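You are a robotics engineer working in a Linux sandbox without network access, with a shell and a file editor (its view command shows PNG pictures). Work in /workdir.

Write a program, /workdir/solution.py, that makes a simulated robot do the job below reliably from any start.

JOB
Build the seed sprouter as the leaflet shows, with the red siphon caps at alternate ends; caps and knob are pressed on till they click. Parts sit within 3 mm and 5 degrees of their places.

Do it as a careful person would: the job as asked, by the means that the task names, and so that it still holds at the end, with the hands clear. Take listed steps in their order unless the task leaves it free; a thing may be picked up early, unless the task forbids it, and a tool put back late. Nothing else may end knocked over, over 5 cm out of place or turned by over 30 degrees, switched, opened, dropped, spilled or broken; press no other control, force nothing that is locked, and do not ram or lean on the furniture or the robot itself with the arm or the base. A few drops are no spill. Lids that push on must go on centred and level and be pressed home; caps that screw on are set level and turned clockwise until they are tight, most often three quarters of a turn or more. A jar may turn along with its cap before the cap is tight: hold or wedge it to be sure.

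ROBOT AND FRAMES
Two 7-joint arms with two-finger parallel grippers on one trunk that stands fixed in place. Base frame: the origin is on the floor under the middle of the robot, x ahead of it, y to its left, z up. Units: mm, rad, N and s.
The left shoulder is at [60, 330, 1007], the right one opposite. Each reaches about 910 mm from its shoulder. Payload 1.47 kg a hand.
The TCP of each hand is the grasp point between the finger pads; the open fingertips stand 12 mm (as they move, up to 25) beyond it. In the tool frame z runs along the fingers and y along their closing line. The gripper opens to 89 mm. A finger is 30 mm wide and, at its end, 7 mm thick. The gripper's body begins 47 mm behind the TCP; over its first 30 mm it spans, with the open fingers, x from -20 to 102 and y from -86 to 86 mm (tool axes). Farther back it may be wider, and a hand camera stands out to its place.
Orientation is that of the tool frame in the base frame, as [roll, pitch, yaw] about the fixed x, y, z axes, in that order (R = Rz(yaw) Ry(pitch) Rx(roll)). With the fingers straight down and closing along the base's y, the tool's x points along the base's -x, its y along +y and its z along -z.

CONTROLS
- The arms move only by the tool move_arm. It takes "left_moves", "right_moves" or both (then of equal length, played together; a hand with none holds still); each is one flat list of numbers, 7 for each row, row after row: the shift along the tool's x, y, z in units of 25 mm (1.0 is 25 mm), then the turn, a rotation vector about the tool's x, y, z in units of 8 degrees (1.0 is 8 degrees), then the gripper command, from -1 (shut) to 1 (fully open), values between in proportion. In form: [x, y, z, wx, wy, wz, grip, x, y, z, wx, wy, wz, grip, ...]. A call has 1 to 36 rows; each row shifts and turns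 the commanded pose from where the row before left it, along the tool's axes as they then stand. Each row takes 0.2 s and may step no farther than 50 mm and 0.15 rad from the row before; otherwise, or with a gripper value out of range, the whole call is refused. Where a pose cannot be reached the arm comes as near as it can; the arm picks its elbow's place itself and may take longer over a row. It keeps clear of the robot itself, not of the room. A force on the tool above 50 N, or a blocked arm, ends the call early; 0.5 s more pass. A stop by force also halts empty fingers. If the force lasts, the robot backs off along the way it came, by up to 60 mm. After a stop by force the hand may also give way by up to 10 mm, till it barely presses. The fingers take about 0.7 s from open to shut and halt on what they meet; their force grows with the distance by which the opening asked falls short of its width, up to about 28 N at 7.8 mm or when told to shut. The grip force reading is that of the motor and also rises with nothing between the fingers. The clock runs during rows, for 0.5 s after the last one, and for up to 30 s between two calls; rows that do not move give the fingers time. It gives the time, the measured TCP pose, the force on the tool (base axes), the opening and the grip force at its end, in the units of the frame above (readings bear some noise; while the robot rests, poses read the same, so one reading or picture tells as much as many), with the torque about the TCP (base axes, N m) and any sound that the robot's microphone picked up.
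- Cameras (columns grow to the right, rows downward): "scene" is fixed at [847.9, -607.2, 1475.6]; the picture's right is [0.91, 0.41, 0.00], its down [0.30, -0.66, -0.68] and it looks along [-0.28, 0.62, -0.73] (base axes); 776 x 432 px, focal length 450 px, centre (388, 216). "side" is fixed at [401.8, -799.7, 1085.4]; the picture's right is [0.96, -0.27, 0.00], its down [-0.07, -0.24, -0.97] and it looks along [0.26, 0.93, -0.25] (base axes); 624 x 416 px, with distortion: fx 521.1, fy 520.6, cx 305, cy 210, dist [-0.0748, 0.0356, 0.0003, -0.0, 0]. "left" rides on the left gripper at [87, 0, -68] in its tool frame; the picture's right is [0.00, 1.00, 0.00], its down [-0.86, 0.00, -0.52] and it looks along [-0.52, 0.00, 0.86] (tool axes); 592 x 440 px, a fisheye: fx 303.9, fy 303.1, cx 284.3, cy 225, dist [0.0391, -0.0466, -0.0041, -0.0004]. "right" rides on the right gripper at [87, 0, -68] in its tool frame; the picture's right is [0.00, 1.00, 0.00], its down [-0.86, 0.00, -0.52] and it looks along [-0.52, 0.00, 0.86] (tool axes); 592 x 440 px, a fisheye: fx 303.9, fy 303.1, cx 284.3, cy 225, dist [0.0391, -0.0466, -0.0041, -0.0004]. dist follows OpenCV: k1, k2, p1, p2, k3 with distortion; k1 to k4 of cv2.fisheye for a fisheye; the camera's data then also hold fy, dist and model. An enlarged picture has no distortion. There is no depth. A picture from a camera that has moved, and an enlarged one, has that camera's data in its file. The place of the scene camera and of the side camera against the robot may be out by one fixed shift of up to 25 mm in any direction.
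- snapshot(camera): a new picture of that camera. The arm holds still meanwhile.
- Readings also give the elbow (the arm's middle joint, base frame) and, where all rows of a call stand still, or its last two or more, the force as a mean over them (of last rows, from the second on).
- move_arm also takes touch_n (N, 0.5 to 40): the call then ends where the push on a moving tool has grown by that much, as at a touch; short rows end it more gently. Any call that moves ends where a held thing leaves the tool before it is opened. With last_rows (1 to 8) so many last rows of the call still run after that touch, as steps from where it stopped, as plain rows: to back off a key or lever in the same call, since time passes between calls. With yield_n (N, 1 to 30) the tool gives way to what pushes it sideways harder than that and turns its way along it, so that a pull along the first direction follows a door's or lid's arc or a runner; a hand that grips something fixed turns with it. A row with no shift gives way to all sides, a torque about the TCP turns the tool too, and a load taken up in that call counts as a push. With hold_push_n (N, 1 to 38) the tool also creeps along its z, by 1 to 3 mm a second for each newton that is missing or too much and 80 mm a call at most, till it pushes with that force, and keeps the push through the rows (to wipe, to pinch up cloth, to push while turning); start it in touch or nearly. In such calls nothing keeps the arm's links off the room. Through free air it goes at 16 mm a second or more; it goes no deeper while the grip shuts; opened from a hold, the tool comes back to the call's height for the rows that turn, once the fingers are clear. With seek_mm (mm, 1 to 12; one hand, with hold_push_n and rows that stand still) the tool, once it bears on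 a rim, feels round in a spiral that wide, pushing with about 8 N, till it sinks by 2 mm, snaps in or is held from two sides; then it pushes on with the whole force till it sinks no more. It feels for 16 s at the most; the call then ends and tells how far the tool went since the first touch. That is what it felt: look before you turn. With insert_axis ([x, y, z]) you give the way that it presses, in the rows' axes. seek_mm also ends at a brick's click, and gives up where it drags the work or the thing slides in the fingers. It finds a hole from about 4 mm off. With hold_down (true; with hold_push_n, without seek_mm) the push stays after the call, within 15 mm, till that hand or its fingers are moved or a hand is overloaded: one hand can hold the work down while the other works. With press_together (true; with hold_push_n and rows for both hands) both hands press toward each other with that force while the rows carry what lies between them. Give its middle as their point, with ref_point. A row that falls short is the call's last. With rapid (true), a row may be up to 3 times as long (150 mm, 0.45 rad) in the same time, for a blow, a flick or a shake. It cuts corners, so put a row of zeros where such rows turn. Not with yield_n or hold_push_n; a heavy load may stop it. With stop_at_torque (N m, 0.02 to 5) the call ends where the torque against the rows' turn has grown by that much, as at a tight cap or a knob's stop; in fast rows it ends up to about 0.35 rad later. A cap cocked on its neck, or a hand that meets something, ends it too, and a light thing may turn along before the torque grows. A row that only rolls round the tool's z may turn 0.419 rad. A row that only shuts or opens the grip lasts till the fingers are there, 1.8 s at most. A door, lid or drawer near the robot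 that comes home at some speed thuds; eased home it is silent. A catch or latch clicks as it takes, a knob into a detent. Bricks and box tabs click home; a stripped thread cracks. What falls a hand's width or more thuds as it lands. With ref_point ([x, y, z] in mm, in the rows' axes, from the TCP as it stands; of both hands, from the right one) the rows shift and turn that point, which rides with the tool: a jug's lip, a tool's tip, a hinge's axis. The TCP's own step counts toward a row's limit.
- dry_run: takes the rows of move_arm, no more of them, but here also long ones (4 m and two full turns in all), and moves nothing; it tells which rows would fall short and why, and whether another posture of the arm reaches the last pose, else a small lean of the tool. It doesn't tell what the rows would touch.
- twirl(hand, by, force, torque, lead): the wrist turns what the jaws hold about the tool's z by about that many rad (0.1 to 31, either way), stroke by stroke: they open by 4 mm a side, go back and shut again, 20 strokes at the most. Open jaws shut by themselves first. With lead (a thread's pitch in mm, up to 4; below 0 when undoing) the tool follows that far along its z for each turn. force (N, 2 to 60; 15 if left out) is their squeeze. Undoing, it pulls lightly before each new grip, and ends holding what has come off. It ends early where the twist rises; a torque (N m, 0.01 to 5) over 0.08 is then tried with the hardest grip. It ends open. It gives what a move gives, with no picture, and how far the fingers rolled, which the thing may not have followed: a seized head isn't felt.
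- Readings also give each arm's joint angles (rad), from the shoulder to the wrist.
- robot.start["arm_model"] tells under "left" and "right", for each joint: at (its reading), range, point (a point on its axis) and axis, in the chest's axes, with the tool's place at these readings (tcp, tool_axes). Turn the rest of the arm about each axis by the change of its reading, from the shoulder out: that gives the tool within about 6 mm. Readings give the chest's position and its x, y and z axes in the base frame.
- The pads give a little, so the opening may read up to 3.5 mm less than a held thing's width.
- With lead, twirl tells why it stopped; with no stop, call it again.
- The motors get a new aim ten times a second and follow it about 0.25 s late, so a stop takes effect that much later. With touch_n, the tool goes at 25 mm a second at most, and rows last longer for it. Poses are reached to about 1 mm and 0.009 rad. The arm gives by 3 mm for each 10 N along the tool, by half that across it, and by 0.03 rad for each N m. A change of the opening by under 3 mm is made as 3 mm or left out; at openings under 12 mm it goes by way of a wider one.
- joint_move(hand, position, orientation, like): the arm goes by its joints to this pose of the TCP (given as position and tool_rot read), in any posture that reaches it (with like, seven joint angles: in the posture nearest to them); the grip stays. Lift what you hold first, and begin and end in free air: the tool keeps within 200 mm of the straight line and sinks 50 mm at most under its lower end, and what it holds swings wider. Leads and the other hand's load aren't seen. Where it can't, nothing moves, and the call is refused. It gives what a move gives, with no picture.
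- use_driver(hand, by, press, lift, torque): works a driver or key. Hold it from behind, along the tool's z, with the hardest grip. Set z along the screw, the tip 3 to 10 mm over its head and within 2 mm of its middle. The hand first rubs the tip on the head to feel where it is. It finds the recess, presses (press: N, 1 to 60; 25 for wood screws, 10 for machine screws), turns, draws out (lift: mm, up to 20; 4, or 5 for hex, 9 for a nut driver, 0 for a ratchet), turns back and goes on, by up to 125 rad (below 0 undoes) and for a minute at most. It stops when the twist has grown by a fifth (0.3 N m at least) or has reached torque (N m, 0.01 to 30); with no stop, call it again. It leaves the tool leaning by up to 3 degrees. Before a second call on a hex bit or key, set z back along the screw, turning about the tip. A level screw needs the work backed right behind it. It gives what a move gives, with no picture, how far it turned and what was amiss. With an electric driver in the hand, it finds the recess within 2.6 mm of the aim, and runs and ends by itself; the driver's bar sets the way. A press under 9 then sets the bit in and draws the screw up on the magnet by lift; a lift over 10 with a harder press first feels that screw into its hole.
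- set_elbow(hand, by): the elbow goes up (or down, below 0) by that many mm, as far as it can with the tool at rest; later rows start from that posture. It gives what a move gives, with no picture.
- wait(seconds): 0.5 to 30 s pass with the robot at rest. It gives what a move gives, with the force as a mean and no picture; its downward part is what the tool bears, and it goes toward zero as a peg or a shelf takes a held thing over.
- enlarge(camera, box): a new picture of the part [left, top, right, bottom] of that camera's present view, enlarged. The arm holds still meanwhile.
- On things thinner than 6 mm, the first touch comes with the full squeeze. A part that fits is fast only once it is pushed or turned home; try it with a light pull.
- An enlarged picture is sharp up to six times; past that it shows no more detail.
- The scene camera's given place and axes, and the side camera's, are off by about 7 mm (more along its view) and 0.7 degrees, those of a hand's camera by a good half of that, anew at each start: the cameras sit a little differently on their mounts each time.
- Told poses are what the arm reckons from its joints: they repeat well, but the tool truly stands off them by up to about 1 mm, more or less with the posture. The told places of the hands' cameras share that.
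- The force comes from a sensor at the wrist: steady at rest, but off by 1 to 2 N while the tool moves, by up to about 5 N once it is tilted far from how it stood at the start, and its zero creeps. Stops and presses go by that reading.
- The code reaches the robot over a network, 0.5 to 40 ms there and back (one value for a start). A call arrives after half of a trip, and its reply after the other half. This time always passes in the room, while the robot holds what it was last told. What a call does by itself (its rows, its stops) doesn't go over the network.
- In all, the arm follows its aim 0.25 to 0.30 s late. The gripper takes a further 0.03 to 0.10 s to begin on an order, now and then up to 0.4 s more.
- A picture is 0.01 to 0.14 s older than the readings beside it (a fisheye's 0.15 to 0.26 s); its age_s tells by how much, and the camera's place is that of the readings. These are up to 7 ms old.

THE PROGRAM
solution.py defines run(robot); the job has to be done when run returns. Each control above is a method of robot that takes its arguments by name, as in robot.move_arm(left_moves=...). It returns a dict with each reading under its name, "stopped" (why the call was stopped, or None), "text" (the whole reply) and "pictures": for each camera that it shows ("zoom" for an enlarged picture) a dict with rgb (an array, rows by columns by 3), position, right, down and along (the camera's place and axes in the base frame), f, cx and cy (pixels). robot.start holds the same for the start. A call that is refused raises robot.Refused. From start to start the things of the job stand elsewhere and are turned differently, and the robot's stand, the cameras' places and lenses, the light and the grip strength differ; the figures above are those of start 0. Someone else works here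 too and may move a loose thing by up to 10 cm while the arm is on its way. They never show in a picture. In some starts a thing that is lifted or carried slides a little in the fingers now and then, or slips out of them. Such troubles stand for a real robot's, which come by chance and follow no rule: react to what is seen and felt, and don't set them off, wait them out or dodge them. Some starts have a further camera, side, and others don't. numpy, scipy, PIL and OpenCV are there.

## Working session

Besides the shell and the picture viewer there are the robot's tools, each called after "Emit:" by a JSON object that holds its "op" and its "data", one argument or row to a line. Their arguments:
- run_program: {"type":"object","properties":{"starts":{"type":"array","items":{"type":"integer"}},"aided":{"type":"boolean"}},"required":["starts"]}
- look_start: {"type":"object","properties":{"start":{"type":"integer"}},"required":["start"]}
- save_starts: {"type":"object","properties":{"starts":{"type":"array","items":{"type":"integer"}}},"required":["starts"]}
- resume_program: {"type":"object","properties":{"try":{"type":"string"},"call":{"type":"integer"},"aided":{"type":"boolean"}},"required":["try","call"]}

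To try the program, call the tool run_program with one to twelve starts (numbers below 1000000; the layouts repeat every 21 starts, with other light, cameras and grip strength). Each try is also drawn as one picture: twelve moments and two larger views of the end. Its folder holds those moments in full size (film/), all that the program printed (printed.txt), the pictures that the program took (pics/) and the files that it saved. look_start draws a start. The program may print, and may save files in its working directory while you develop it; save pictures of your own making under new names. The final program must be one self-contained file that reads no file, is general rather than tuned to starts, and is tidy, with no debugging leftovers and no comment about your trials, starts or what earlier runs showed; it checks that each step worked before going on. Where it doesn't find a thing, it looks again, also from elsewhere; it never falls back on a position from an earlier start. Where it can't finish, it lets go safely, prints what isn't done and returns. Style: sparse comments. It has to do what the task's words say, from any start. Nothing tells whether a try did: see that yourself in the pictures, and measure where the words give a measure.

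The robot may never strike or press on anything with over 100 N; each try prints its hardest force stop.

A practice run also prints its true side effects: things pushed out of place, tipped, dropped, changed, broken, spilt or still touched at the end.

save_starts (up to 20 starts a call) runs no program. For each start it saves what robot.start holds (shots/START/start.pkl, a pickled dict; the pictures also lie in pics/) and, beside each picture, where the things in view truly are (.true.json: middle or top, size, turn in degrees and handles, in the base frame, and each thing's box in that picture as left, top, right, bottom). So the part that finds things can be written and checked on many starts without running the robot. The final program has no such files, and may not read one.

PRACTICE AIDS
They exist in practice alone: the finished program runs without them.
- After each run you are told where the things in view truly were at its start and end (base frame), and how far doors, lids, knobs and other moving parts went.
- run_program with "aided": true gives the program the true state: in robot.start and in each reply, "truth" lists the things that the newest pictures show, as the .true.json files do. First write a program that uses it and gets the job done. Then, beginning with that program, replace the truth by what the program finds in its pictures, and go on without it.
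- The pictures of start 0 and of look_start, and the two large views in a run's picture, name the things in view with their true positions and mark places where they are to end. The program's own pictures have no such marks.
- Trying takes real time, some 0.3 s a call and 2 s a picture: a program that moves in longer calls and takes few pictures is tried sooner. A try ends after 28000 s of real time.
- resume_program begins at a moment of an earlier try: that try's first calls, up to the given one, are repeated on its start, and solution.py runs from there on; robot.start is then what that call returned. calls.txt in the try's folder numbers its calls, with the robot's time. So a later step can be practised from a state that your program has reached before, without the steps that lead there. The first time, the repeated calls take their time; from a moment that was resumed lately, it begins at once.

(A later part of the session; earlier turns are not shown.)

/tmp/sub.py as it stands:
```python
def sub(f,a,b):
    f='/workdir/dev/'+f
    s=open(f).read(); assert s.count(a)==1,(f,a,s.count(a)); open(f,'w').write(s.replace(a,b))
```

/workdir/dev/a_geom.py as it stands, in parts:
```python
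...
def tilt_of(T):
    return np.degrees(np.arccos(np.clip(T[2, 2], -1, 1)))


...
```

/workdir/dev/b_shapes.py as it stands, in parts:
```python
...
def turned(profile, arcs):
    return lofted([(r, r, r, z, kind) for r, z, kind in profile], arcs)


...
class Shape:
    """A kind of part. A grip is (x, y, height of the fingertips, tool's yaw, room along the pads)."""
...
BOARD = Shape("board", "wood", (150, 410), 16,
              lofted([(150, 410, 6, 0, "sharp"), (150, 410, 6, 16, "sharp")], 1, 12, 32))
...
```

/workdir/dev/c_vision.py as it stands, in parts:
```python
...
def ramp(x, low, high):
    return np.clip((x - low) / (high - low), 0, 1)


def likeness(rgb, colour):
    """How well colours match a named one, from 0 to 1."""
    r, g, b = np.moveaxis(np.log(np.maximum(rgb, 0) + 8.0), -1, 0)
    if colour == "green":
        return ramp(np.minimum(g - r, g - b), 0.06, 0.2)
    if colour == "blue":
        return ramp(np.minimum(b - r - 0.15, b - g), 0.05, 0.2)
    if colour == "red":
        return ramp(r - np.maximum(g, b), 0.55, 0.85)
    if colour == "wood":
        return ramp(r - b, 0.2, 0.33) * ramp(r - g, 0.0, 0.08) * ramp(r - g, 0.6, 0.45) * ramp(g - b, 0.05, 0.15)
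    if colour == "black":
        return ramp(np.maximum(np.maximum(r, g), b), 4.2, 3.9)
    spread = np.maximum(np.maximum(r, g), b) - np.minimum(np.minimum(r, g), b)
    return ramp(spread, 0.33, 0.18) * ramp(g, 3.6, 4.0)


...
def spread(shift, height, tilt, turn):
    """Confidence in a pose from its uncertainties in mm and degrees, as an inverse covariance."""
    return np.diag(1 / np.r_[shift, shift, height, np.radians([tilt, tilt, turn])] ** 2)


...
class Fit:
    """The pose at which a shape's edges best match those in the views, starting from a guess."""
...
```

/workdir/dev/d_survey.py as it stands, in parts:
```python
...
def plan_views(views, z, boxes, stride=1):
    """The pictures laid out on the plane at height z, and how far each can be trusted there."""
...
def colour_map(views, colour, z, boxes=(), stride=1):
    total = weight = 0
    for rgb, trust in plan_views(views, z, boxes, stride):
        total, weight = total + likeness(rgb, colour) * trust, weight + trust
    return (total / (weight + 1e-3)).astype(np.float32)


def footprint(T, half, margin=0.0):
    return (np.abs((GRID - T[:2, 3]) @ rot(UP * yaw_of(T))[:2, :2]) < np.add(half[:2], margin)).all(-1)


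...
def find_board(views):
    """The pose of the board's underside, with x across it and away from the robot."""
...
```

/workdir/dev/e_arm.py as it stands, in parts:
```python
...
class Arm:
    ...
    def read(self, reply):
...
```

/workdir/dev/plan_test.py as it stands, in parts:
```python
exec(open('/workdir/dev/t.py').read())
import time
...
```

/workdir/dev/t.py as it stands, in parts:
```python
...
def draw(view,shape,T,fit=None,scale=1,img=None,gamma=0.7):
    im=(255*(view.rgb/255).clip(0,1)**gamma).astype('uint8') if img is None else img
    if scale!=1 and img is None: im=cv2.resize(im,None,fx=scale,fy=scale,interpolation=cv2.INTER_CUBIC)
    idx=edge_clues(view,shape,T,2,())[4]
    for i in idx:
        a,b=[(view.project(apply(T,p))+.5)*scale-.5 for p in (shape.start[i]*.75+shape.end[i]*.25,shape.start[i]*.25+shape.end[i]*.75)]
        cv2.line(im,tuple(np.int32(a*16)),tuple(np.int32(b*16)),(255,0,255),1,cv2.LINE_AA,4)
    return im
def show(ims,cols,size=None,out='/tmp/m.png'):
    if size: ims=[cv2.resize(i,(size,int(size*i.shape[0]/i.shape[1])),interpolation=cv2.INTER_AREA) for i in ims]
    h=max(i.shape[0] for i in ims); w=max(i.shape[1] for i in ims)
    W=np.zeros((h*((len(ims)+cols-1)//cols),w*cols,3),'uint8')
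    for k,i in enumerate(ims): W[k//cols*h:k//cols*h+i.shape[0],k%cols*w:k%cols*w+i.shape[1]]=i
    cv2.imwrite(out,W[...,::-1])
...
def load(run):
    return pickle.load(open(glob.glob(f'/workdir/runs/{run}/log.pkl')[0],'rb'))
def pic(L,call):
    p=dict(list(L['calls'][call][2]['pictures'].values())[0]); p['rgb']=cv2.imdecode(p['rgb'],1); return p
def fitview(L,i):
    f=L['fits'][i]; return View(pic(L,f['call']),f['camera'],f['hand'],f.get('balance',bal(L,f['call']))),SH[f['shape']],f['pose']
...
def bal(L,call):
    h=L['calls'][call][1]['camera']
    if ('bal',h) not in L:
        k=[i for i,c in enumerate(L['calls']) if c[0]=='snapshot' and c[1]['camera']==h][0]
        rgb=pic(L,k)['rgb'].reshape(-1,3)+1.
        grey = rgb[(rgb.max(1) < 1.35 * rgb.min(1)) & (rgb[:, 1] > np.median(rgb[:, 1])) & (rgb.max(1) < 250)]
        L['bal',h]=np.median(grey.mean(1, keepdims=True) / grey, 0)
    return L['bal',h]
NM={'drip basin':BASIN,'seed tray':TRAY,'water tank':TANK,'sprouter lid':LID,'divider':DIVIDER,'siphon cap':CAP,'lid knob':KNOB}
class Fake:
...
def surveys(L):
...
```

```bash
cd /workdir/runs; grep -v " move " 013_start14/notes.txt | awk '/take knob|sides/{p=1} p' | grep -n -i -E "knob|sides|TROUBLE|put|felt|gripped|plumb|unwind" | awk -F: '{ $1=""; print }' | cut -c1-200 | awk '$1>330' | head -70
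```

```text
 331 gripped 2.70 [0.4 -0.3 -0.3] [0.1 0.1 0.3 0.2 0.0 0.4]
 342 plumb [0.5 -0.0 0.0]
 358 felt -0.02 757.23 [0.4 -1.0 1.0]
 360 gripped 8.20 [0.5 -0.8 0.2] [-0.6 0.1 0.4 -0.0 0.1 -0.2]
 367 put [589.5 -130.2 757.1] [-0.1 -0.5 -0.2]
 376 felt 0.08 757.09 [0.0 0.1 0.6]
 377 gripped 8.20 [0.0 -0.6 0.0] [-0.2 -0.1 0.3 -0.1 0.0 0.2]
 389 plumb [1.2 0.5 0.0]
 398 sides [42.9 49.5 32.5 34.1 42.1 37.1 23.1 26.2 39.5 37.5] [27.6 55.8 22.0 15.4 28.2 34.4 19.5 23.9 24.2 25.2]
 398 refit knob 0.43 40 [744.2 -286.6 744.8] [3.3 -2.1 4.1 0.4 -0.2 -0.0] <120>
 398 take knob right 8.15 [744.5 -286.5 775.7]
 400 refit knob 0.40 40 [744.6 -286.5 744.7] [0.4 0.1 -0.2 0.0 0.2 -0.0] <121>
 403 felt -3.05 741.61 [-0.2 0.0 1.1]
 405 gripped 26.10 [-0.4 0.9 0.1] [0.2 0.0 0.5 -0.2 0.0 0.2]
 407 load knob 0.41 23.97 36 26.10 [0.8 -0.3 -0.2 0.2 0.1 0.1] <122>
 407 load knob 0.42 27.89 39 26.10 [1.9 -0.1 -0.9 0.4 -3.4 0.1] <123>
 410 load knob 0.46 30.83 38 26.10 [0.1 0.1 -0.1 0.3 0.0 0.0] <125>
 410 load knob 0.42 28.75 39 26.10 [1.4 -0.1 -0.8 -0.1 -7.5 -0.0] <126>
 415 touch knob [-0.1 0.0 13.1] [-0.6 0.4 0.5]
 428 load knob 0.47 30.42 37 26.10 [0.1 0.0 -0.1 0.2 -0.3 0.0] <128>
 428 load knob 0.45 30.05 38 26.10 [0.5 0.1 -0.3 0.4 -1.8 0.1] <129>
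 432 touch knob [0.1 0.4 14.7] [-0.8 0.0 1.1]
 447 load knob 0.44 28.54 39 26.10 [0.1 0.0 -0.1 -0.3 -0.1 -0.0] <131>
 447 load knob 0.45 29.58 39 26.10 [0.1 0.0 -0.3 -0.3 2.3 -0.0] <132>
 452 touch knob [-0.8 0.6 14.4] [-0.5 -0.2 1.6]
 466 load knob 0.43 27.84 39 26.10 [0.0 -0.0 -0.0 -0.1 -0.1 -0.0] <134>
 466 load knob 0.44 28.08 39 26.10 [0.5 0.0 -0.3 -0.1 -3.1 -0.0] <135>
 473 touch knob [0.0 0.5 13.9] [-0.2 -0.2 0.6]
 486 load knob 0.42 28.33 39 26.10 [0.0 0.1 -0.0 0.0 -0.1 0.0] <137>
 486 load knob 0.48 29.04 36 26.10 [1.4 -0.2 -0.8 0.1 -8.3 -0.0] <138>
 491 touch knob [-0.1 -0.3 14.1] [-0.1 -0.5 0.6]
 505 load knob 0.40 24.18 40 25.70 [-0.8 0.1 -0.3 -0.3 -0.0 -0.0] <140>
 505 load knob 0.43 28.38 37 25.70 [0.3 -0.1 -1.1 0.0 -4.7 0.0] <141>
 509 touch knob [0.4 0.3 13.7] [0.1 -0.4 1.0]
 519 TROUBLE the knob does not go home
 522 load knob 0.40 28.16 39 25.70 [0.0 0.3 -0.0 -0.1 0.2 -0.1] <142>
 522 load knob 0.43 28.50 37 25.70 [-0.0 0.3 0.0 0.1 0.7 -0.1] <143>
 525 put [639.2 -109.2 760.9] [0.4 -0.3 0.2]
 542 survey [674.0 170.7 737.4] {drip basin  (), seed tray  (), water tank  (), lid  (), divider  (), siphon cap  (), knob  ([540.0 58.0 746.0] [640.0 -110.0 753.0] [538.0 97.0 751.0])}
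 544 sides [0.0 0.0 0.0 0.0 0.0 0.0 0.0 0.0 0.0 0.0] [0.0 0.0 0.0 0.0 0.0 0.0 0.0 0.0 0.0 0.0]
 544 refit knob 0.00 0 [539.7 58.1 746.0] [-0.0 -0.0 0.0 -0.0 0.0 0.0] <144>
 544 TROUBLE the knob is not where it was seen
 561 survey [674.0 170.7 737.4] {drip basin  (), seed tray  (), water tank  (), lid  (), divider  (), siphon cap  (), knob  ([640.0 -110.0 753.0] [542.0 108.0 751.0] [539.0 62.0 748.0])}
 564 sides [29.0 43.4 29.8 37.2 40.7 30.6 26.2 27.5 32.5 43.3] [20.5 39.5 21.6 22.0 29.3 29.4 23.7 25.6 29.5 35.2]
 564 refit knob 0.43 58 [639.5 -110.7 778.7] [-0.8 -1.0 26.1 -179.2 0.0 -1.8] <145>
 564 take knob right 28.00 [644.6 -119.3 786.5]
 566 refit knob 0.58 56 [639.9 -110.6 778.7] [0.4 -0.0 0.0 0.0 -0.1 0.0] <146>
 569 felt -1.18 755.48 [0.4 0.4 0.0]
 570 gripped 25.70 [0.2 -0.2 1.9] [0.4 -0.5 -0.4 0.2 0.0 0.3]
 576 put [576.0 -149.2 773.8] [0.8 0.8 0.2]
 580 unwind right [0.1 -0.0 0.1 -0.0 0.0 -0.1] [0.0 0.0 0.0 0.0 0.0 0.0 0.0] None
 582 sides [28.2 19.6 50.8 49.5 47.3 45.9 43.4 42.4 42.5 49.7] [17.5 17.1 37.1 37.6 34.9 35.0 40.4 39.7 25.9 31.1]
 582 refit knob 0.51 42 [564.9 -149.2 768.4] [-5.6 -9.2 14.9 -16.6 86.0 16.7] <147>
 582 take knob right 28.00 [583.5 -142.0 785.7]
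 585 refit knob 0.29 40 [559.8 -151.5 768.7] [-0.6 -0.2 -5.6 5.1 1.2 -0.0] <148>
 588 felt -0.33 755.67 [0.1 1.0 0.6]
 590 gripped 21.40 [0.3 1.0 0.8] [0.2 0.2 -0.3 -0.1 0.1 0.2]
 590 TROUBLE the fingers missed the knob
 607 survey [674.0 170.7 737.4] {drip basin  (), seed tray  (), water tank  (), lid  (), divider  (), siphon cap  (), knob  ([571.0 -151.0 757.0] [539.0 68.0 747.0])}
 609 sides [32.5 24.0 48.5 50.6 50.9 50.7 44.3 44.9 44.8 35.8] [23.8 23.4 38.2 34.9 39.5 36.7 46.3 43.4 30.9 26.3]
 609 refit knob 0.51 58 [574.2 -160.6 767.0] [3.5 -10.0 10.5 -73.4 54.4 84.2] <149>
 612 refit knob 0.69 42 [573.6 -161.8 767.6] [-0.7 0.9 -0.9 0.1 -0.6 -0.0] <150>
 612 take knob right 0.00 [570.7 -151.3 782.6]
 614 refit knob 0.79 40 [573.7 -162.1 767.8] [-0.3 -0.0 -0.3 0.1 1.4 0.0] <151>
 617 felt -1.36 755.07 [-0.1 -0.5 0.9]
 618 gripped 25.70 [1.5 0.2 2.4] [-0.4 0.2 -0.1 -0.0 -0.2 0.0]
 623 put [559.8 -134.9 767.3] [-0.1 -0.4 0.7]
 628 sides [25.3 20.9 66.2 65.0 24.6 27.5 31.9 31.2 38.6 32.5] [18.9 21.8 43.8 45.8 22.5 24.5 29.0 29.4 28.0 23.1]
 628 refit knob 0.66 42 [560.7 -134.7 767.7] [-8.5 -5.1 14.2 -22.7 79.4 22.7] <152>
 628 take knob right 28.00 [577.9 -124.8 786.0]
```

View /workdir/runs/013_start14/film.png

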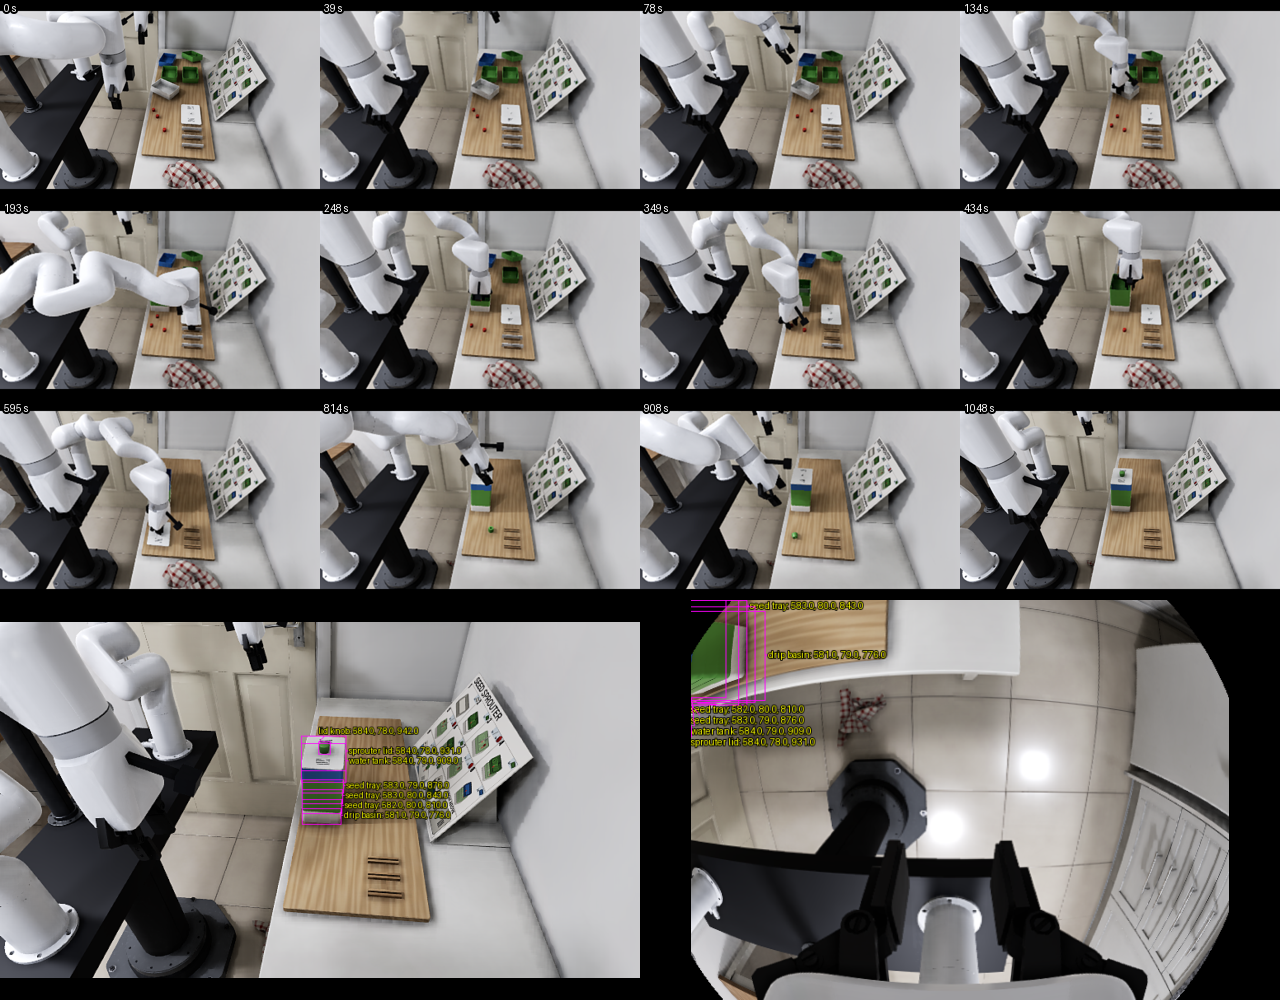

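```bash
cd /workdir/dev; python3 - <<'E'
exec(open('/workdir/dev/t.py').read())
L=load('013_start14')
ims=[]
for i in (120,121,122,125,145,146,147,148,149,151,152):
    v,sh,T=fitview(L,i); im=draw(v,sh,T,scale=1)
    im=cv2.resize(im,(320,int(320*im.shape[0]/im.shape[1])),interpolation=cv2.INTER_AREA); cv2.putText(im,str(i),(4,14),0,.5,(255,255,0),1); ims.append(im)
k=[i for i,c in enumerate(L['calls']) if c[0]=='snapshot'][3]
ims.append(cv2.resize(pic(L,k)['rgb'],(320,238)))
show(ims,4)
for i in (120,145,146,147,148,149,151,152):
    c=L['fits'][i]['call']; print(i,[(t['centre'],t['tilt'],t['yaw']) for t in L['calls'][c][2]['truth'] if t['name']=='lid knob'])
E
```

```text
120 [([741.0, -288.0, 751.0], 180, 155.0)]
145 [([640.0, -111.0, 767.0], 180, -158.0)]
146 [([640.0, -111.0, 767.0], 180, -158.0)]
147 [([574.0, -147.0, 769.0], 80, 30.0)]
148 [([574.0, -147.0, 769.0], 80, 30.0)]
149 [([571.0, -151.0, 769.0], 80, 17.0)]
151 [([571.0, -151.0, 769.0], 80, 17.0)]
152 [([570.0, -130.0, 769.0], 80, -59.0)]
```

View /tmp/m.png

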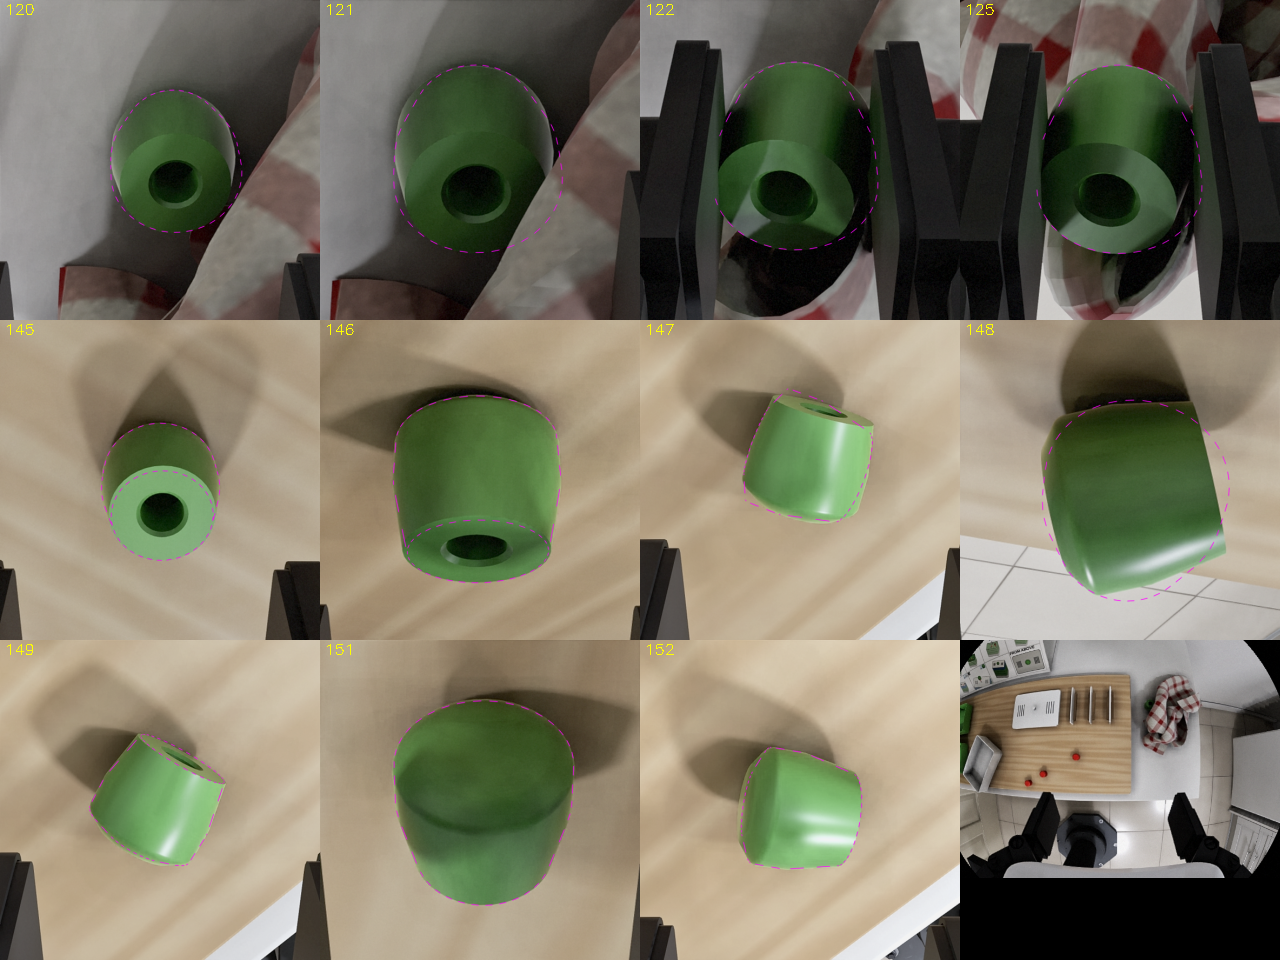

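```bash
cd /workdir/dev; python3 - <<'E'
import json,glob
from collections import Counter
C=Counter()
for d in sorted(glob.glob('/workdir/shots/*'),key=lambda s:int(s.split('/')[-1])):
    n=int(d.split('/')[-1]); T={}
    for f in glob.glob(d+'/pics/*.true.json'):
        x=json.load(open(f)); x=x if isinstance(x,list) else x.get('things',x)
        for t in x: T[(t['name'],tuple(t['centre']))]=t
    for k in T: C[k[0]]+=1
    odd=[(k[0],k[1],t.get('tilt')) for k,t in T.items() if k[0] in('lid knob','siphon cap') and (t.get('tilt',0)>3 or k[1][2]<760)]
    if odd or n%21==14: print(n,n%21,odd)
print(C)
E
grep -n -B14 -A3 "slipped out" ../runs/013_start9/notes.txt | cut -c1-210; grep -A2 "survey" ../runs/013_start9/notes.txt | tail -12 | cut -c1-300
```

```text
14 14 [('lid knob', (741.0, -288.0, 751.0), 180)]
119 14 [('lid knob', (741.0, -288.0, 751.0), 180)]
140 14 [('lid knob', (741.0, -288.0, 751.0), 180)]
161 14 [('lid knob', (741.0, -288.0, 751.0), 180)]
Counter({'seed tray': 240, 'divider': 240, 'siphon cap': 240, 'drip basin': 80, 'water tank': 80, 'sprouter lid': 80, 'lid knob': 80, 'sprouter board': 68, 'checked napkin': 24, 'door lever': 1, 'door': 1})
103-91 refit siphon cap 0.69 33 [587.2 -13.5 757.0] [-0.1 0.2 -0.2 -0.0 0.0 -0.0] <23>
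104-92 move left [585.7 -13.4 813.7] [0.9 -1.2 -1.2 -0.1 0.2 -0.1] [-0.3 0.0 0.0] 30.80  {}
105-93 move left [585.7 -13.4 791.7] [1.1 -1.3 -1.1 -0.1 0.2 -0.1] [-0.4 0.0 0.2] 30.80  {touch_n: 6}
106-94 move left [585.7 -13.4 774.7] [1.2 -1.2 -0.0 -0.1 0.2 -0.1] [-0.4 -0.1 0.6] 30.80 stopped in row 12 (left hand): the force on the tool changed by as muc {touch_n: 3}
107-94 felt -1.15 755.83 [-0.4 -0.1 0.6]
108-94 refit siphon cap 0.68 33 [587.0 -12.9 755.9] [-0.2 0.6 -1.1 -0.2 -0.0 -0.0] <24>
109-95 move left [585.6 -12.1 784.0] [0.9 -1.1 -0.3 -0.0 0.3 0.1] [-0.4 -0.2 0.1] 30.80  {}
110-96 move left [585.6 -12.1 784.0] [1.0 -1.2 -0.3 -0.0 0.3 0.1] [-0.4 -0.2 0.0] 15.70  {}
111-96 gripped 15.70 [-0.4 -0.2 0.0] [-0.2 -0.0 -0.3 0.1 0.2 0.2]
112-97 move left [585.6 -12.1 814.0] [1.2 -0.9 0.5 -0.0 0.5 0.1] [-0.4 0.1 0.1] 15.70  {}
113-98 load siphon cap 0.31 16.28 32 15.70 [0.2 0.0 0.0 0.4 0.0 -0.0] <25>
114-98 load siphon cap 0.32 18.14 32 15.70 [1.5 -0.0 -1.5 0.1 -0.9 0.0] <26>
115-99 move left [578.3 106.6 871.7] [0.6 -1.4 0.8 -0.1 0.2 -0.2] [-0.3 0.0 -0.1] 12.70  {}
116-100 stack seed tray 0.76 134 [578.6 103.5 791.1] [1.3 -0.4 -0.3 0.0 -0.5 0.1] <27>
117:100 TROUBLE the siphon cap slipped out of the fingers
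118-101 move left [578.3 106.6 871.7] [0.7 -0.5 0.8 -0.1 0.1 -0.2] [-0.3 0.1 0.0] 24.30  {}
119-102 move left [578.3 106.6 911.7] [0.8 -0.6 0.8 -0.1 0.1 -0.2] [-0.4 0.0 0.0] 24.30  {}
120-103 move left [380.0 330.0 1057.1] [0.6 -0.1 1.7 -0.4 0.2 0.2] [-0.4 0.0 0.0] 24.30  {}
--
364 survey [673.1 120.6 741.7] {drip basin: (), seed tray: (), water tank: ([663.0 515.0 754.0]), lid: ([730.0 -48.0 756.0]), divider: (), siphon cap: ([651.0 -332.0 758.0] [708.0 -355.0 761.0]), knob: ([640.0 -162.0 753.0])}
365 move left [380.0 330.0 1057.1] [-0.5 -0.8 -0.6 0.1 0.2 0.1] [-0.7 0.1 0.3] 88.80  {}
366 move right [643.2 -301.6 824.5] [0.4 0.5 0.1 -0.1 0.1 -0.0] [0.3 -0.1 0.7] 30.80  {}
--
383 survey [673.1 120.6 741.7] {drip basin: (), seed tray: (), water tank: ([663.0 515.0 755.0]), lid: ([731.0 -48.0 756.0]), divider: (), siphon cap: ([746.0 -363.0 748.0] [708.0 -353.0 762.0] [652.0 -333.0 757.0]), knob: ([640.0 -162.0 754.0] [522.0 72.0 752.0])}
384 move left [380.0 330.0 1057.1] [-0.5 -1.2 -0.9 0.0 0.0 -0.1] [-1.0 0.0 0.2] 88.80  {}
385 move right [738.1 -332.2 814.5] [0.1 0.6 0.1 0.0 -0.0 0.2] [-0.2 0.1 0.7] 30.80  {}
--
404 survey [673.1 120.6 741.7] {drip basin: (), seed tray: (), water tank: ([663.0 515.0 755.0]), lid: ([731.0 -47.0 756.0]), divider: (), siphon cap: ([743.0 -349.0 741.0] [750.0 -362.0 744.0] [712.0 -347.0 767.0] [652.0 -337.0 754.0]), knob: ([640.0 -162.0 753.0] [523.0 139.0 761.0])}
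405 move left [380.0 330.0 1057.1] [-1.1 -1.1 -1.3 0.1 -0.1 -0.2] [-0.7 0.2 0.1] 88.80  {}
406 move right [735.0 -318.7 807.7] [0.7 0.6 0.8 0.2 0.1 -0.1] [-0.2 0.1 0.7] 30.50  {}
```

```bash
cd /workdir/dev; python3 - <<'E'
exec(open('/workdir/dev/t.py').read())
L=load('013_start9')
for k in range(95,102):
    r=L['calls'][k][2]
    print(k+1,L['calls'][k][0],r.get('left_position'),r.get('left_finger_gap'),r.get('left_grasp_force'),r.get('heard'),[(t['centre'],t['tilt']) for t in r.get('truth',[]) if t['name']=='siphon cap'])
show([pic(L,97)['rgb'],pic(L,99)['rgb']],2,500)
E
python3 slides.py '013_*' '008_*' '007_*'
```

```text
96 move_arm [587.0, -12.7, 784.3] 15.7 25.5 None [([587.0, -14.0, 764.0], 0), ([561.0, -79.0, 764.0], 0), ([632.0, -110.0, 764.0], 0)]
97 move_arm [586.8, -13.0, 813.5] 15.7 25.9 None [([587.0, -14.0, 793.0], 0), ([561.0, -79.0, 764.0], 0), ([632.0, -110.0, 764.0], 0)]
98 enlarge None None None None [([587.0, -14.0, 793.0], 0), ([561.0, -79.0, 764.0], 0), ([632.0, -110.0, 764.0], 0)]
99 move_arm [579.7, 106.0, 870.8] 12.7 22.7 None [([580.0, 103.0, 896.0], 9), ([561.0, -79.0, 764.0], 0), ([632.0, -110.0, 764.0], 0)]
100 enlarge None None None None [([580.0, 103.0, 896.0], 9), ([561.0, -79.0, 764.0], 0), ([632.0, -110.0, 764.0], 0)]
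101 move_arm [578.8, 105.9, 870.9] 24.3 0.1 None [([604.0, 124.0, 805.0], 88), ([561.0, -79.0, 764.0], 0), ([632.0, -110.0, 764.0], 0)]
102 move_arm [578.9, 105.8, 910.9] 24.3 0.0 None [([604.0, 124.0, 805.0], 88), ([561.0, -79.0, 764.0], 0), ([632.0, -110.0, 764.0], 0)]
/007_start1 
/007_start2 
/008_start1 33 drip basin d=[-0. -0.  7.] tilt 0 F1; 294 lid LOST z=1030 thud
/008_start3 225 seed tray d=[-2.  2. -2.] tilt 1 F1; 285 siphon cap d=[ 1.  2. -1.] tilt 0 F14
/008_start4 216 seed tray d=[-2.  2.  1.] tilt 0 F0
/008_start5 
/008_start6 
/008_start7 
013_start14 167 seed tray d=[2. 1. 0.] tilt 0 F1; 245 seed tray d=[ 1. -2.  2.] tilt 0 F1
013_start16 135 siphon cap d=[ 0.  0. -3.] tilt 1 F1; 157 seed tray d=[1. 0. 3.] tilt 3 F0; 334 water tank d=[1. 0. 7.] tilt 1 F1
/013_start9 99 siphon cap LOST z=871 None; 273 seed tray d=[-3.  0.  5.] tilt 2 F1
```

View /tmp/m.png

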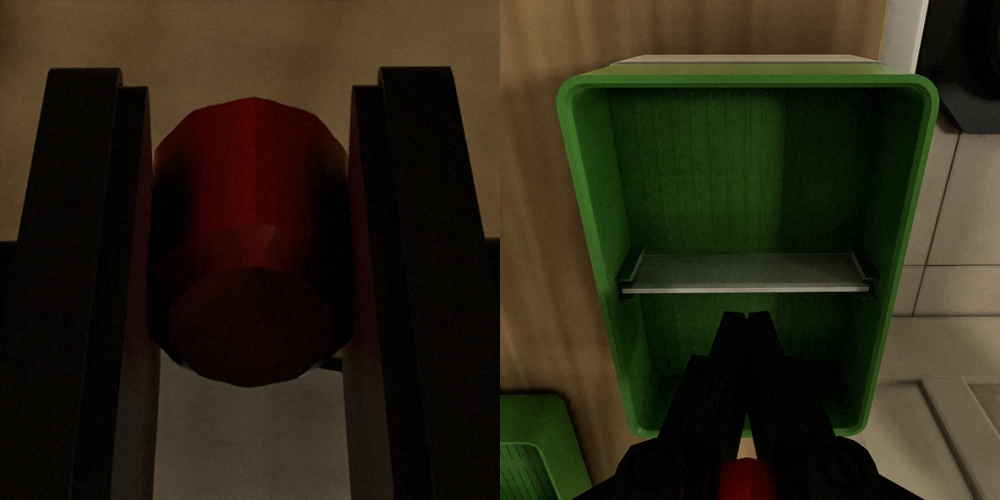

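```bash
cd /workdir/dev; grep -h -A1 " sides " ../runs/013_start16/notes.txt ../runs/013_start9/notes.txt | grep -v '^--' | paste - - | awk '{print}' | sed -E 's/^[0-9]+ sides //; s/[0-9]+ refit //' | cut -c1-128 | head -14; python3 - <<'E'
exec(open('/workdir/dev/t.py').read())
from scipy.optimize import minimize
L=load('013_start14')
# silhouette fit of the knob profile on lying / inverted / upright pictures
L2=load('013_start16')
up=[i for i,f in enumerate(L2['fits']) if f['shape']=='knob' and 'refit' in f['line']]
data=[fitview(L,i) for i in (146,151,152,150,145)]+[fitview(L2,i) for i in up]
def mk(p):
    return Shape("knob","green",(13,13),22,turned([(p[0],0,"sharp"),(p[1],p[2],"smooth"),(13,p[3],"smooth"),(p[4],p[5],"smooth"),(p[6],p[7],"smooth")],8),[],26,24)
poses=[d[2] for d in data]
def ev(p,upd=False):
    sh=mk(p); tot=0; sc=[]
    for k,(v,_,T) in enumerate(data):
        f=Fit([v],sh,poses[k],spread(1.5,1.5,6,1),(2,1.2,0.8),tries=4)
        tot+=f.score; sc.append(round(f.score,2))
        if upd: poses[k]=f.pose
    return (-tot,sc) if upd else -tot
p=np.array([10.5,12.6,12,16.5,12,19.5,7,21.7])
print(ev(p,True))
for it in range(4):
    for j in range(8):
        c=[p+np.eye(8)[j]*d*(0.25 if j<2 else 0.8)*(0.7**it) for d in (-2,-1,0,1,2)]
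        p=min(c,key=ev)
    print(p,ev(p,True))
ims=[cv2.resize(draw(v,mk(p),poses[k],scale=1),(400,400)) for k,(v,_,T) in enumerate(data)]
show(ims[:6],3)
print([round(tilt_of(T)) for T in poses])
E
```

```text
[72.4 74.9 28.8 41.3 47.1 50.2 38.8 20.9 28.6 35.2] [45.3 30.7 12.6 14.8 21.1 24.5 18.1 10.1 11.0 16.8]	siphon cap 0.72 33 [559.
[64.4 71.4 17.4 34.8 35.5 38.1 33.0 26.6 22.8 27.6] [37.5 27.5 8.0 14.2 16.7 18.9 15.8 12.0 10.3 14.3]	siphon cap 0.64 33 [638.0
[73.9 73.0 21.5 36.1 22.9 26.5 37.4 49.6 40.8 34.9] [47.3 29.1 9.1 18.5 11.1 9.6 15.3 25.0 17.4 15.4]	siphon cap 0.74 33 [549.3 
[69.0 71.5 32.8 30.6 35.8 37.9 50.6 30.8 24.9 30.1] [43.9 30.4 17.0 14.0 13.7 14.9 24.3 15.2 11.9 13.7]	siphon cap 0.69 34 [580.
[71.0 23.1 28.5 29.5 31.2 25.2 20.9 23.7 22.6 26.8] [53.9 22.7 19.8 21.5 20.7 23.4 17.7 21.8 20.2 17.1]	knob 0.71 40 [664.9 -192
[74.7 76.3 39.7 34.6 44.4 44.7 40.5 41.8 41.1 35.7] [47.0 29.3 12.7 13.0 21.1 19.5 16.9 16.2 16.5 13.1]	siphon cap 0.75 33 [587.
[65.7 78.5 31.0 47.2 49.6 55.3 57.0 29.2 22.2 31.5] [38.1 32.4 13.5 17.5 21.8 27.1 24.4 15.1 9.5 17.1]	siphon cap 0.78 21 [561.9
[30.8 32.9 32.0 28.1 73.4 25.0 36.1 48.9 48.4 47.6] [14.3 10.9 14.4 11.3 41.6 9.5 17.0 23.1 27.2 22.0]	siphon cap 0.73 28 [559.2
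[73.6 72.2 29.3 27.3 36.5 42.6 45.5 38.9 19.7 24.7] [49.2 28.7 14.4 13.1 20.5 16.7 19.6 18.8 9.5 11.8]	siphon cap 0.74 33 [588.6
[57.6 63.1 24.5 31.8 38.7 38.6 32.2 46.0 45.5 26.2] [33.5 26.3 12.6 15.5 21.2 15.6 12.2 21.7 20.8 13.5]	siphon cap 0.58 34 [632.
[15.8 17.4 11.2 5.9 18.8 21.5 16.4 22.3 14.9 22.8] [6.5 5.2 5.6 1.9 5.7 8.1 4.6 8.0 4.9 9.8]	siphon cap 0.16 32 [648.5 -330.0 75
[4.4 16.7 6.9 3.7 5.0 5.4 4.9 5.9 10.5 10.5] [0.8 2.3 1.8 -0.3 1.3 0.8 0.8 1.2 2.7 2.9]	siphon cap 0.17 12 [710.7 -361.2 771.9] 
[17.1 24.0 16.8 18.4 21.9 21.2 25.8 24.3 19.2 25.8] [8.5 7.4 7.0 7.0 8.4 7.2 10.6 8.5 8.5 10.5]	siphon cap 0.26 24 [656.6 -329.2
[19.9 27.2 7.0 18.4 21.3 28.5 7.8 14.5 16.6 20.1] [8.3 6.9 1.6 9.0 7.3 9.8 2.0 6.9 6.5 8.1]	siphon cap 0.29 24 [760.5 -365.1 755
(np.float64(-4.57013127362601), [np.float64(0.62), np.float64(0.74), np.float64(0.64), np.float64(0.68), np.float64(0.59), np.float64(0.65), np.float64(0.66)])
[10.75 12.85 11.2  17.3  12.   19.5   5.4  21.7 ] (np.float64(-5.030096454385379), [np.float64(0.72), np.float64(0.78), np.float64(0.72), np.float64(0.73), np.float64(0.6), np.float64(0.76), np.float64(0.72)])
[10.75 12.85 11.2  17.3  12.   19.5   5.4  21.7 ] (np.float64(-5.026208425829886), [np.float64(0.72), np.float64(0.78), np.float64(0.72), np.float64(0.73), np.float64(0.6), np.float64(0.76), np.float64(0.73)])
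[10.75 12.85 11.2  17.69 12.   19.5   5.4  21.7 ] (np.float64(-5.0581095345364675), [np.float64(0.72), np.float64(0.78), np.float64(0.72), np.float64(0.74), np.float64(0.61), np.float64(0.76), np.float64(0.73)])
[10.84 12.85 10.93 17.69 12.   19.5   5.4  21.7 ] (np.float64(-5.093129811504818), [np.float64(0.74), np.float64(0.79), np.float64(0.69), np.float64(0.73), np.float64(0.63), np.float64(0.76), np.float64(0.74)])
[180, 83, 80, 81, 180, 2, 3]
```

View /tmp/m.png

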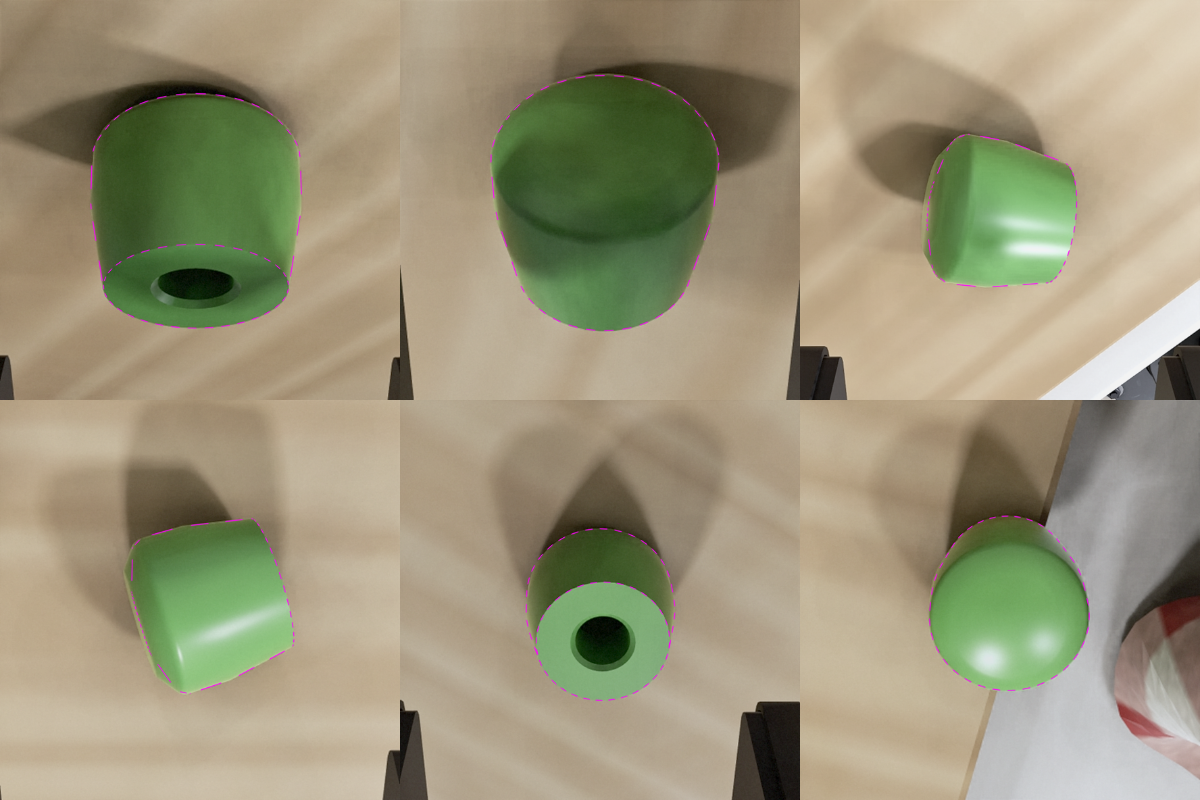

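```bash
cd /workdir/dev; python3 - <<'E'
exec(open('/workdir/dev/t.py').read())
L=load('013_start9')
N=[n for n in L['notes'] if ' move ' not in n]
i0=[i for i,n in enumerate(N) if '65.7 78.5' in n][0]
for n in N[i0:i0+26]:
    if 'load' in n: continue
    k=int(n.split()[0])-1
    t=[(t['centre'],t['tilt'],t['yaw']) for t in L['calls'][k][2].get('truth',[]) if t['name']=='siphon cap' and t['centre'][2]<790 and t['centre'][0]<600]
    print(n[:120],t)
idx=[int(n.split('<')[1][:-1]) for n in N[i0:i0+26] if 'refit' in n]
show([cv2.resize(draw(*fitview(L,i)),(300,300)) for i in idx[:8]],4)
E
```

```text
120 sides [65.7 78.5 31.0 47.2 49.6 55.3 57.0 29.2 22.2 31.5] [38.1 32.4 13.5 17.5 21.8 27.1 24.4 15.1 9.5 17.1] [([561.0, -79.0, 764.0], 0, -53.0)]
120 refit siphon cap 0.78 21 [561.9 -78.9 771.8] [3.3 -0.2 15.9 -180.0 0.0 0.3] <28> [([561.0, -79.0, 764.0], 0, -53.0)]
123 refit siphon cap 0.66 22 [561.3 -79.4 771.4] [-0.6 0.5 0.4 -0.0 0.0 0.0] <29> [([561.0, -79.0, 764.0], 0, -53.0)]
123 take siphon cap right 47.00 [564.2 -90.3 783.8] [([561.0, -79.0, 764.0], 0, -53.0)]
125 refit siphon cap 0.82 12 [561.0 -79.5 772.5] [-0.3 0.1 -1.1 -0.0 -0.0 -0.0] <30> [([561.0, -79.0, 764.0], 0, -53.0)]
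128 felt 0.07 756.57 [0.4 -0.1 1.1] [([561.0, -79.0, 764.0], 0, -53.0)]
130 gripped 15.70 [0.2 -0.3 0.3] [0.2 0.5 0.1 0.1 -0.1 -0.1] [([561.0, -79.0, 764.0], 0, -53.0)]
135 put [557.8 -192.1 771.5] [0.3 -0.1 0.5] [([557.0, -200.0, 769.0], 75, -33.0)]
140 sides [30.8 32.9 32.0 28.1 73.4 25.0 36.1 48.9 48.4 47.6] [14.3 10.9 14.4 11.3 41.6 9.5 17.0 23.1 27.2 22.0] [([559.0, -196.0, 764.0], 90, -2.0)]
140 refit siphon cap 0.73 28 [559.2 -203.2 763.8] [1.4 -3.4 6.0 -67.8 69.6 68.6] <31> [([559.0, -196.0, 764.0], 90, -2.0)]
140 take siphon cap right 28.00 [559.5 -189.0 785.7] [([559.0, -196.0, 764.0], 90, -2.0)]
143 refit siphon cap 0.70 34 [559.5 -203.0 764.5] [-0.7 -0.3 0.2 -0.1 0.0 0.0] <32> [([559.0, -196.0, 764.0], 90, -2.0)]
146 felt -0.22 756.38 [-0.3 -0.1 1.0] [([559.0, -196.0, 764.0], 90, -2.0)]
148 gripped 15.90 [0.3 0.0 0.3] [0.3 -0.3 -0.1 0.1 0.3 0.1] [([559.0, -196.0, 764.0], 90, -1.0)]
153 put [587.9 -211.7 764.7] [0.4 -0.2 1.0] [([588.0, -209.0, 771.0], 15, -46.0)]
157 sides [73.6 72.2 29.3 27.3 36.5 42.6 45.5 38.9 19.7 24.7] [49.2 28.7 14.4 13.1 20.5 16.7 19.6 18.8 9.5 11.8] [([588.0, -212.0, 764.0], 0, -45.0)]
157 refit siphon cap 0.74 33 [588.6 -211.6 757.8] [0.7 -2.0 0.0 0.1 -0.0 -0.0] <33> [([588.0, -212.0, 764.0], 0, -45.0)]
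157 take siphon cap right 0.12 [588.6 -211.7 786.0] [([588.0, -212.0, 764.0], 0, -45.0)]
159 refit siphon cap 0.74 33 [588.6 -212.3 757.2] [-0.1 -0.7 -0.6 -0.3 0.1 -0.0] <34> [([588.0, -212.0, 764.0], 0, -45.0)]
162 felt -1.21 755.98 [0.1 -0.2 0.4] [([588.0, -212.0, 764.0], 0, -45.0)]
162 refit siphon cap 0.70 33 [588.0 -212.5 756.4] [-0.6 -0.2 -0.8 -0.0 0.0 -0.0] <35> [([588.0, -212.0, 764.0], 0, -45.0)]
164 gripped 15.70 [0.2 0.0 0.3] [-0.1 -0.3 -0.0 -0.0 -0.0 0.0] [([588.0, -212.0, 764.0], 0, -45.0)]
168 stack seed tray 0.63 158 [578.9 102.0 791.6] [-1.0 -2.8 0.5 0.1 -0.3 -0.2] <38> []
```

View /tmp/m.png

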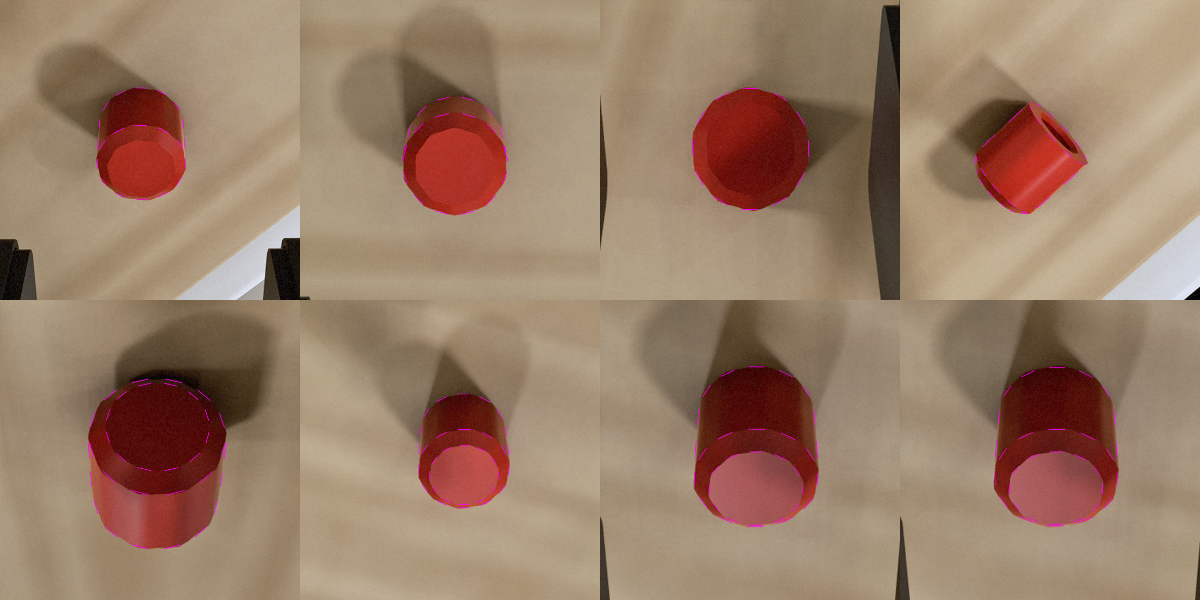

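```bash
cd /workdir/dev; python3 - <<'E'
exec(open('/tmp/sub.py').read())
sub('c_vision.py','''    if colour == "wood":''','''    if colour == "pink":
        return ramp(r - g - np.abs(g - b), 0.08, 0.2)
    if colour == "wood":''')
E
python3 - <<'E'
exec(open('/workdir/dev/t.py').read())
ims=[]
for run in ('013_start14','009_start17','009_start18'):
    L=load(run); arms,S=surveys(L); k,V,truth=S[0]
    B=find_board(V[:2])
    m=colour_map(V,'pink',B[2,3]+20)*~footprint(B,BOARD.half,-5)
    tot=w=0
    for rgb,tr in plan_views(V,B[2,3]+20,()): tot=tot+rgb*tr[...,None]; w=w+tr[...,None]
    rgb=(tot/(w+1e-3)).clip(0,255).astype('uint8')
    j=int((B[1,3]-410+640)/2); sl=np.s_[60:230,max(j-110,0):j+50]
    a=rgb[sl].copy(); b=np.dstack([m[sl]*255]*3).astype('uint8')
    for t in truth:
        if t['name']=='lid knob':
            c=((t['centre'][1]+640)/2-sl[1].start,(t['centre'][0]-430)/2-60); cv2.circle(b,tuple(np.int32(c)),6,(0,255,0),1)
    ims+=[cv2.resize(a,None,fx=2,fy=2),cv2.resize(b,None,fx=2,fy=2,interpolation=cv2.INTER_NEAREST)]
show(ims[::2]+ims[1::2],3)
E
```

```text
(no output)
```

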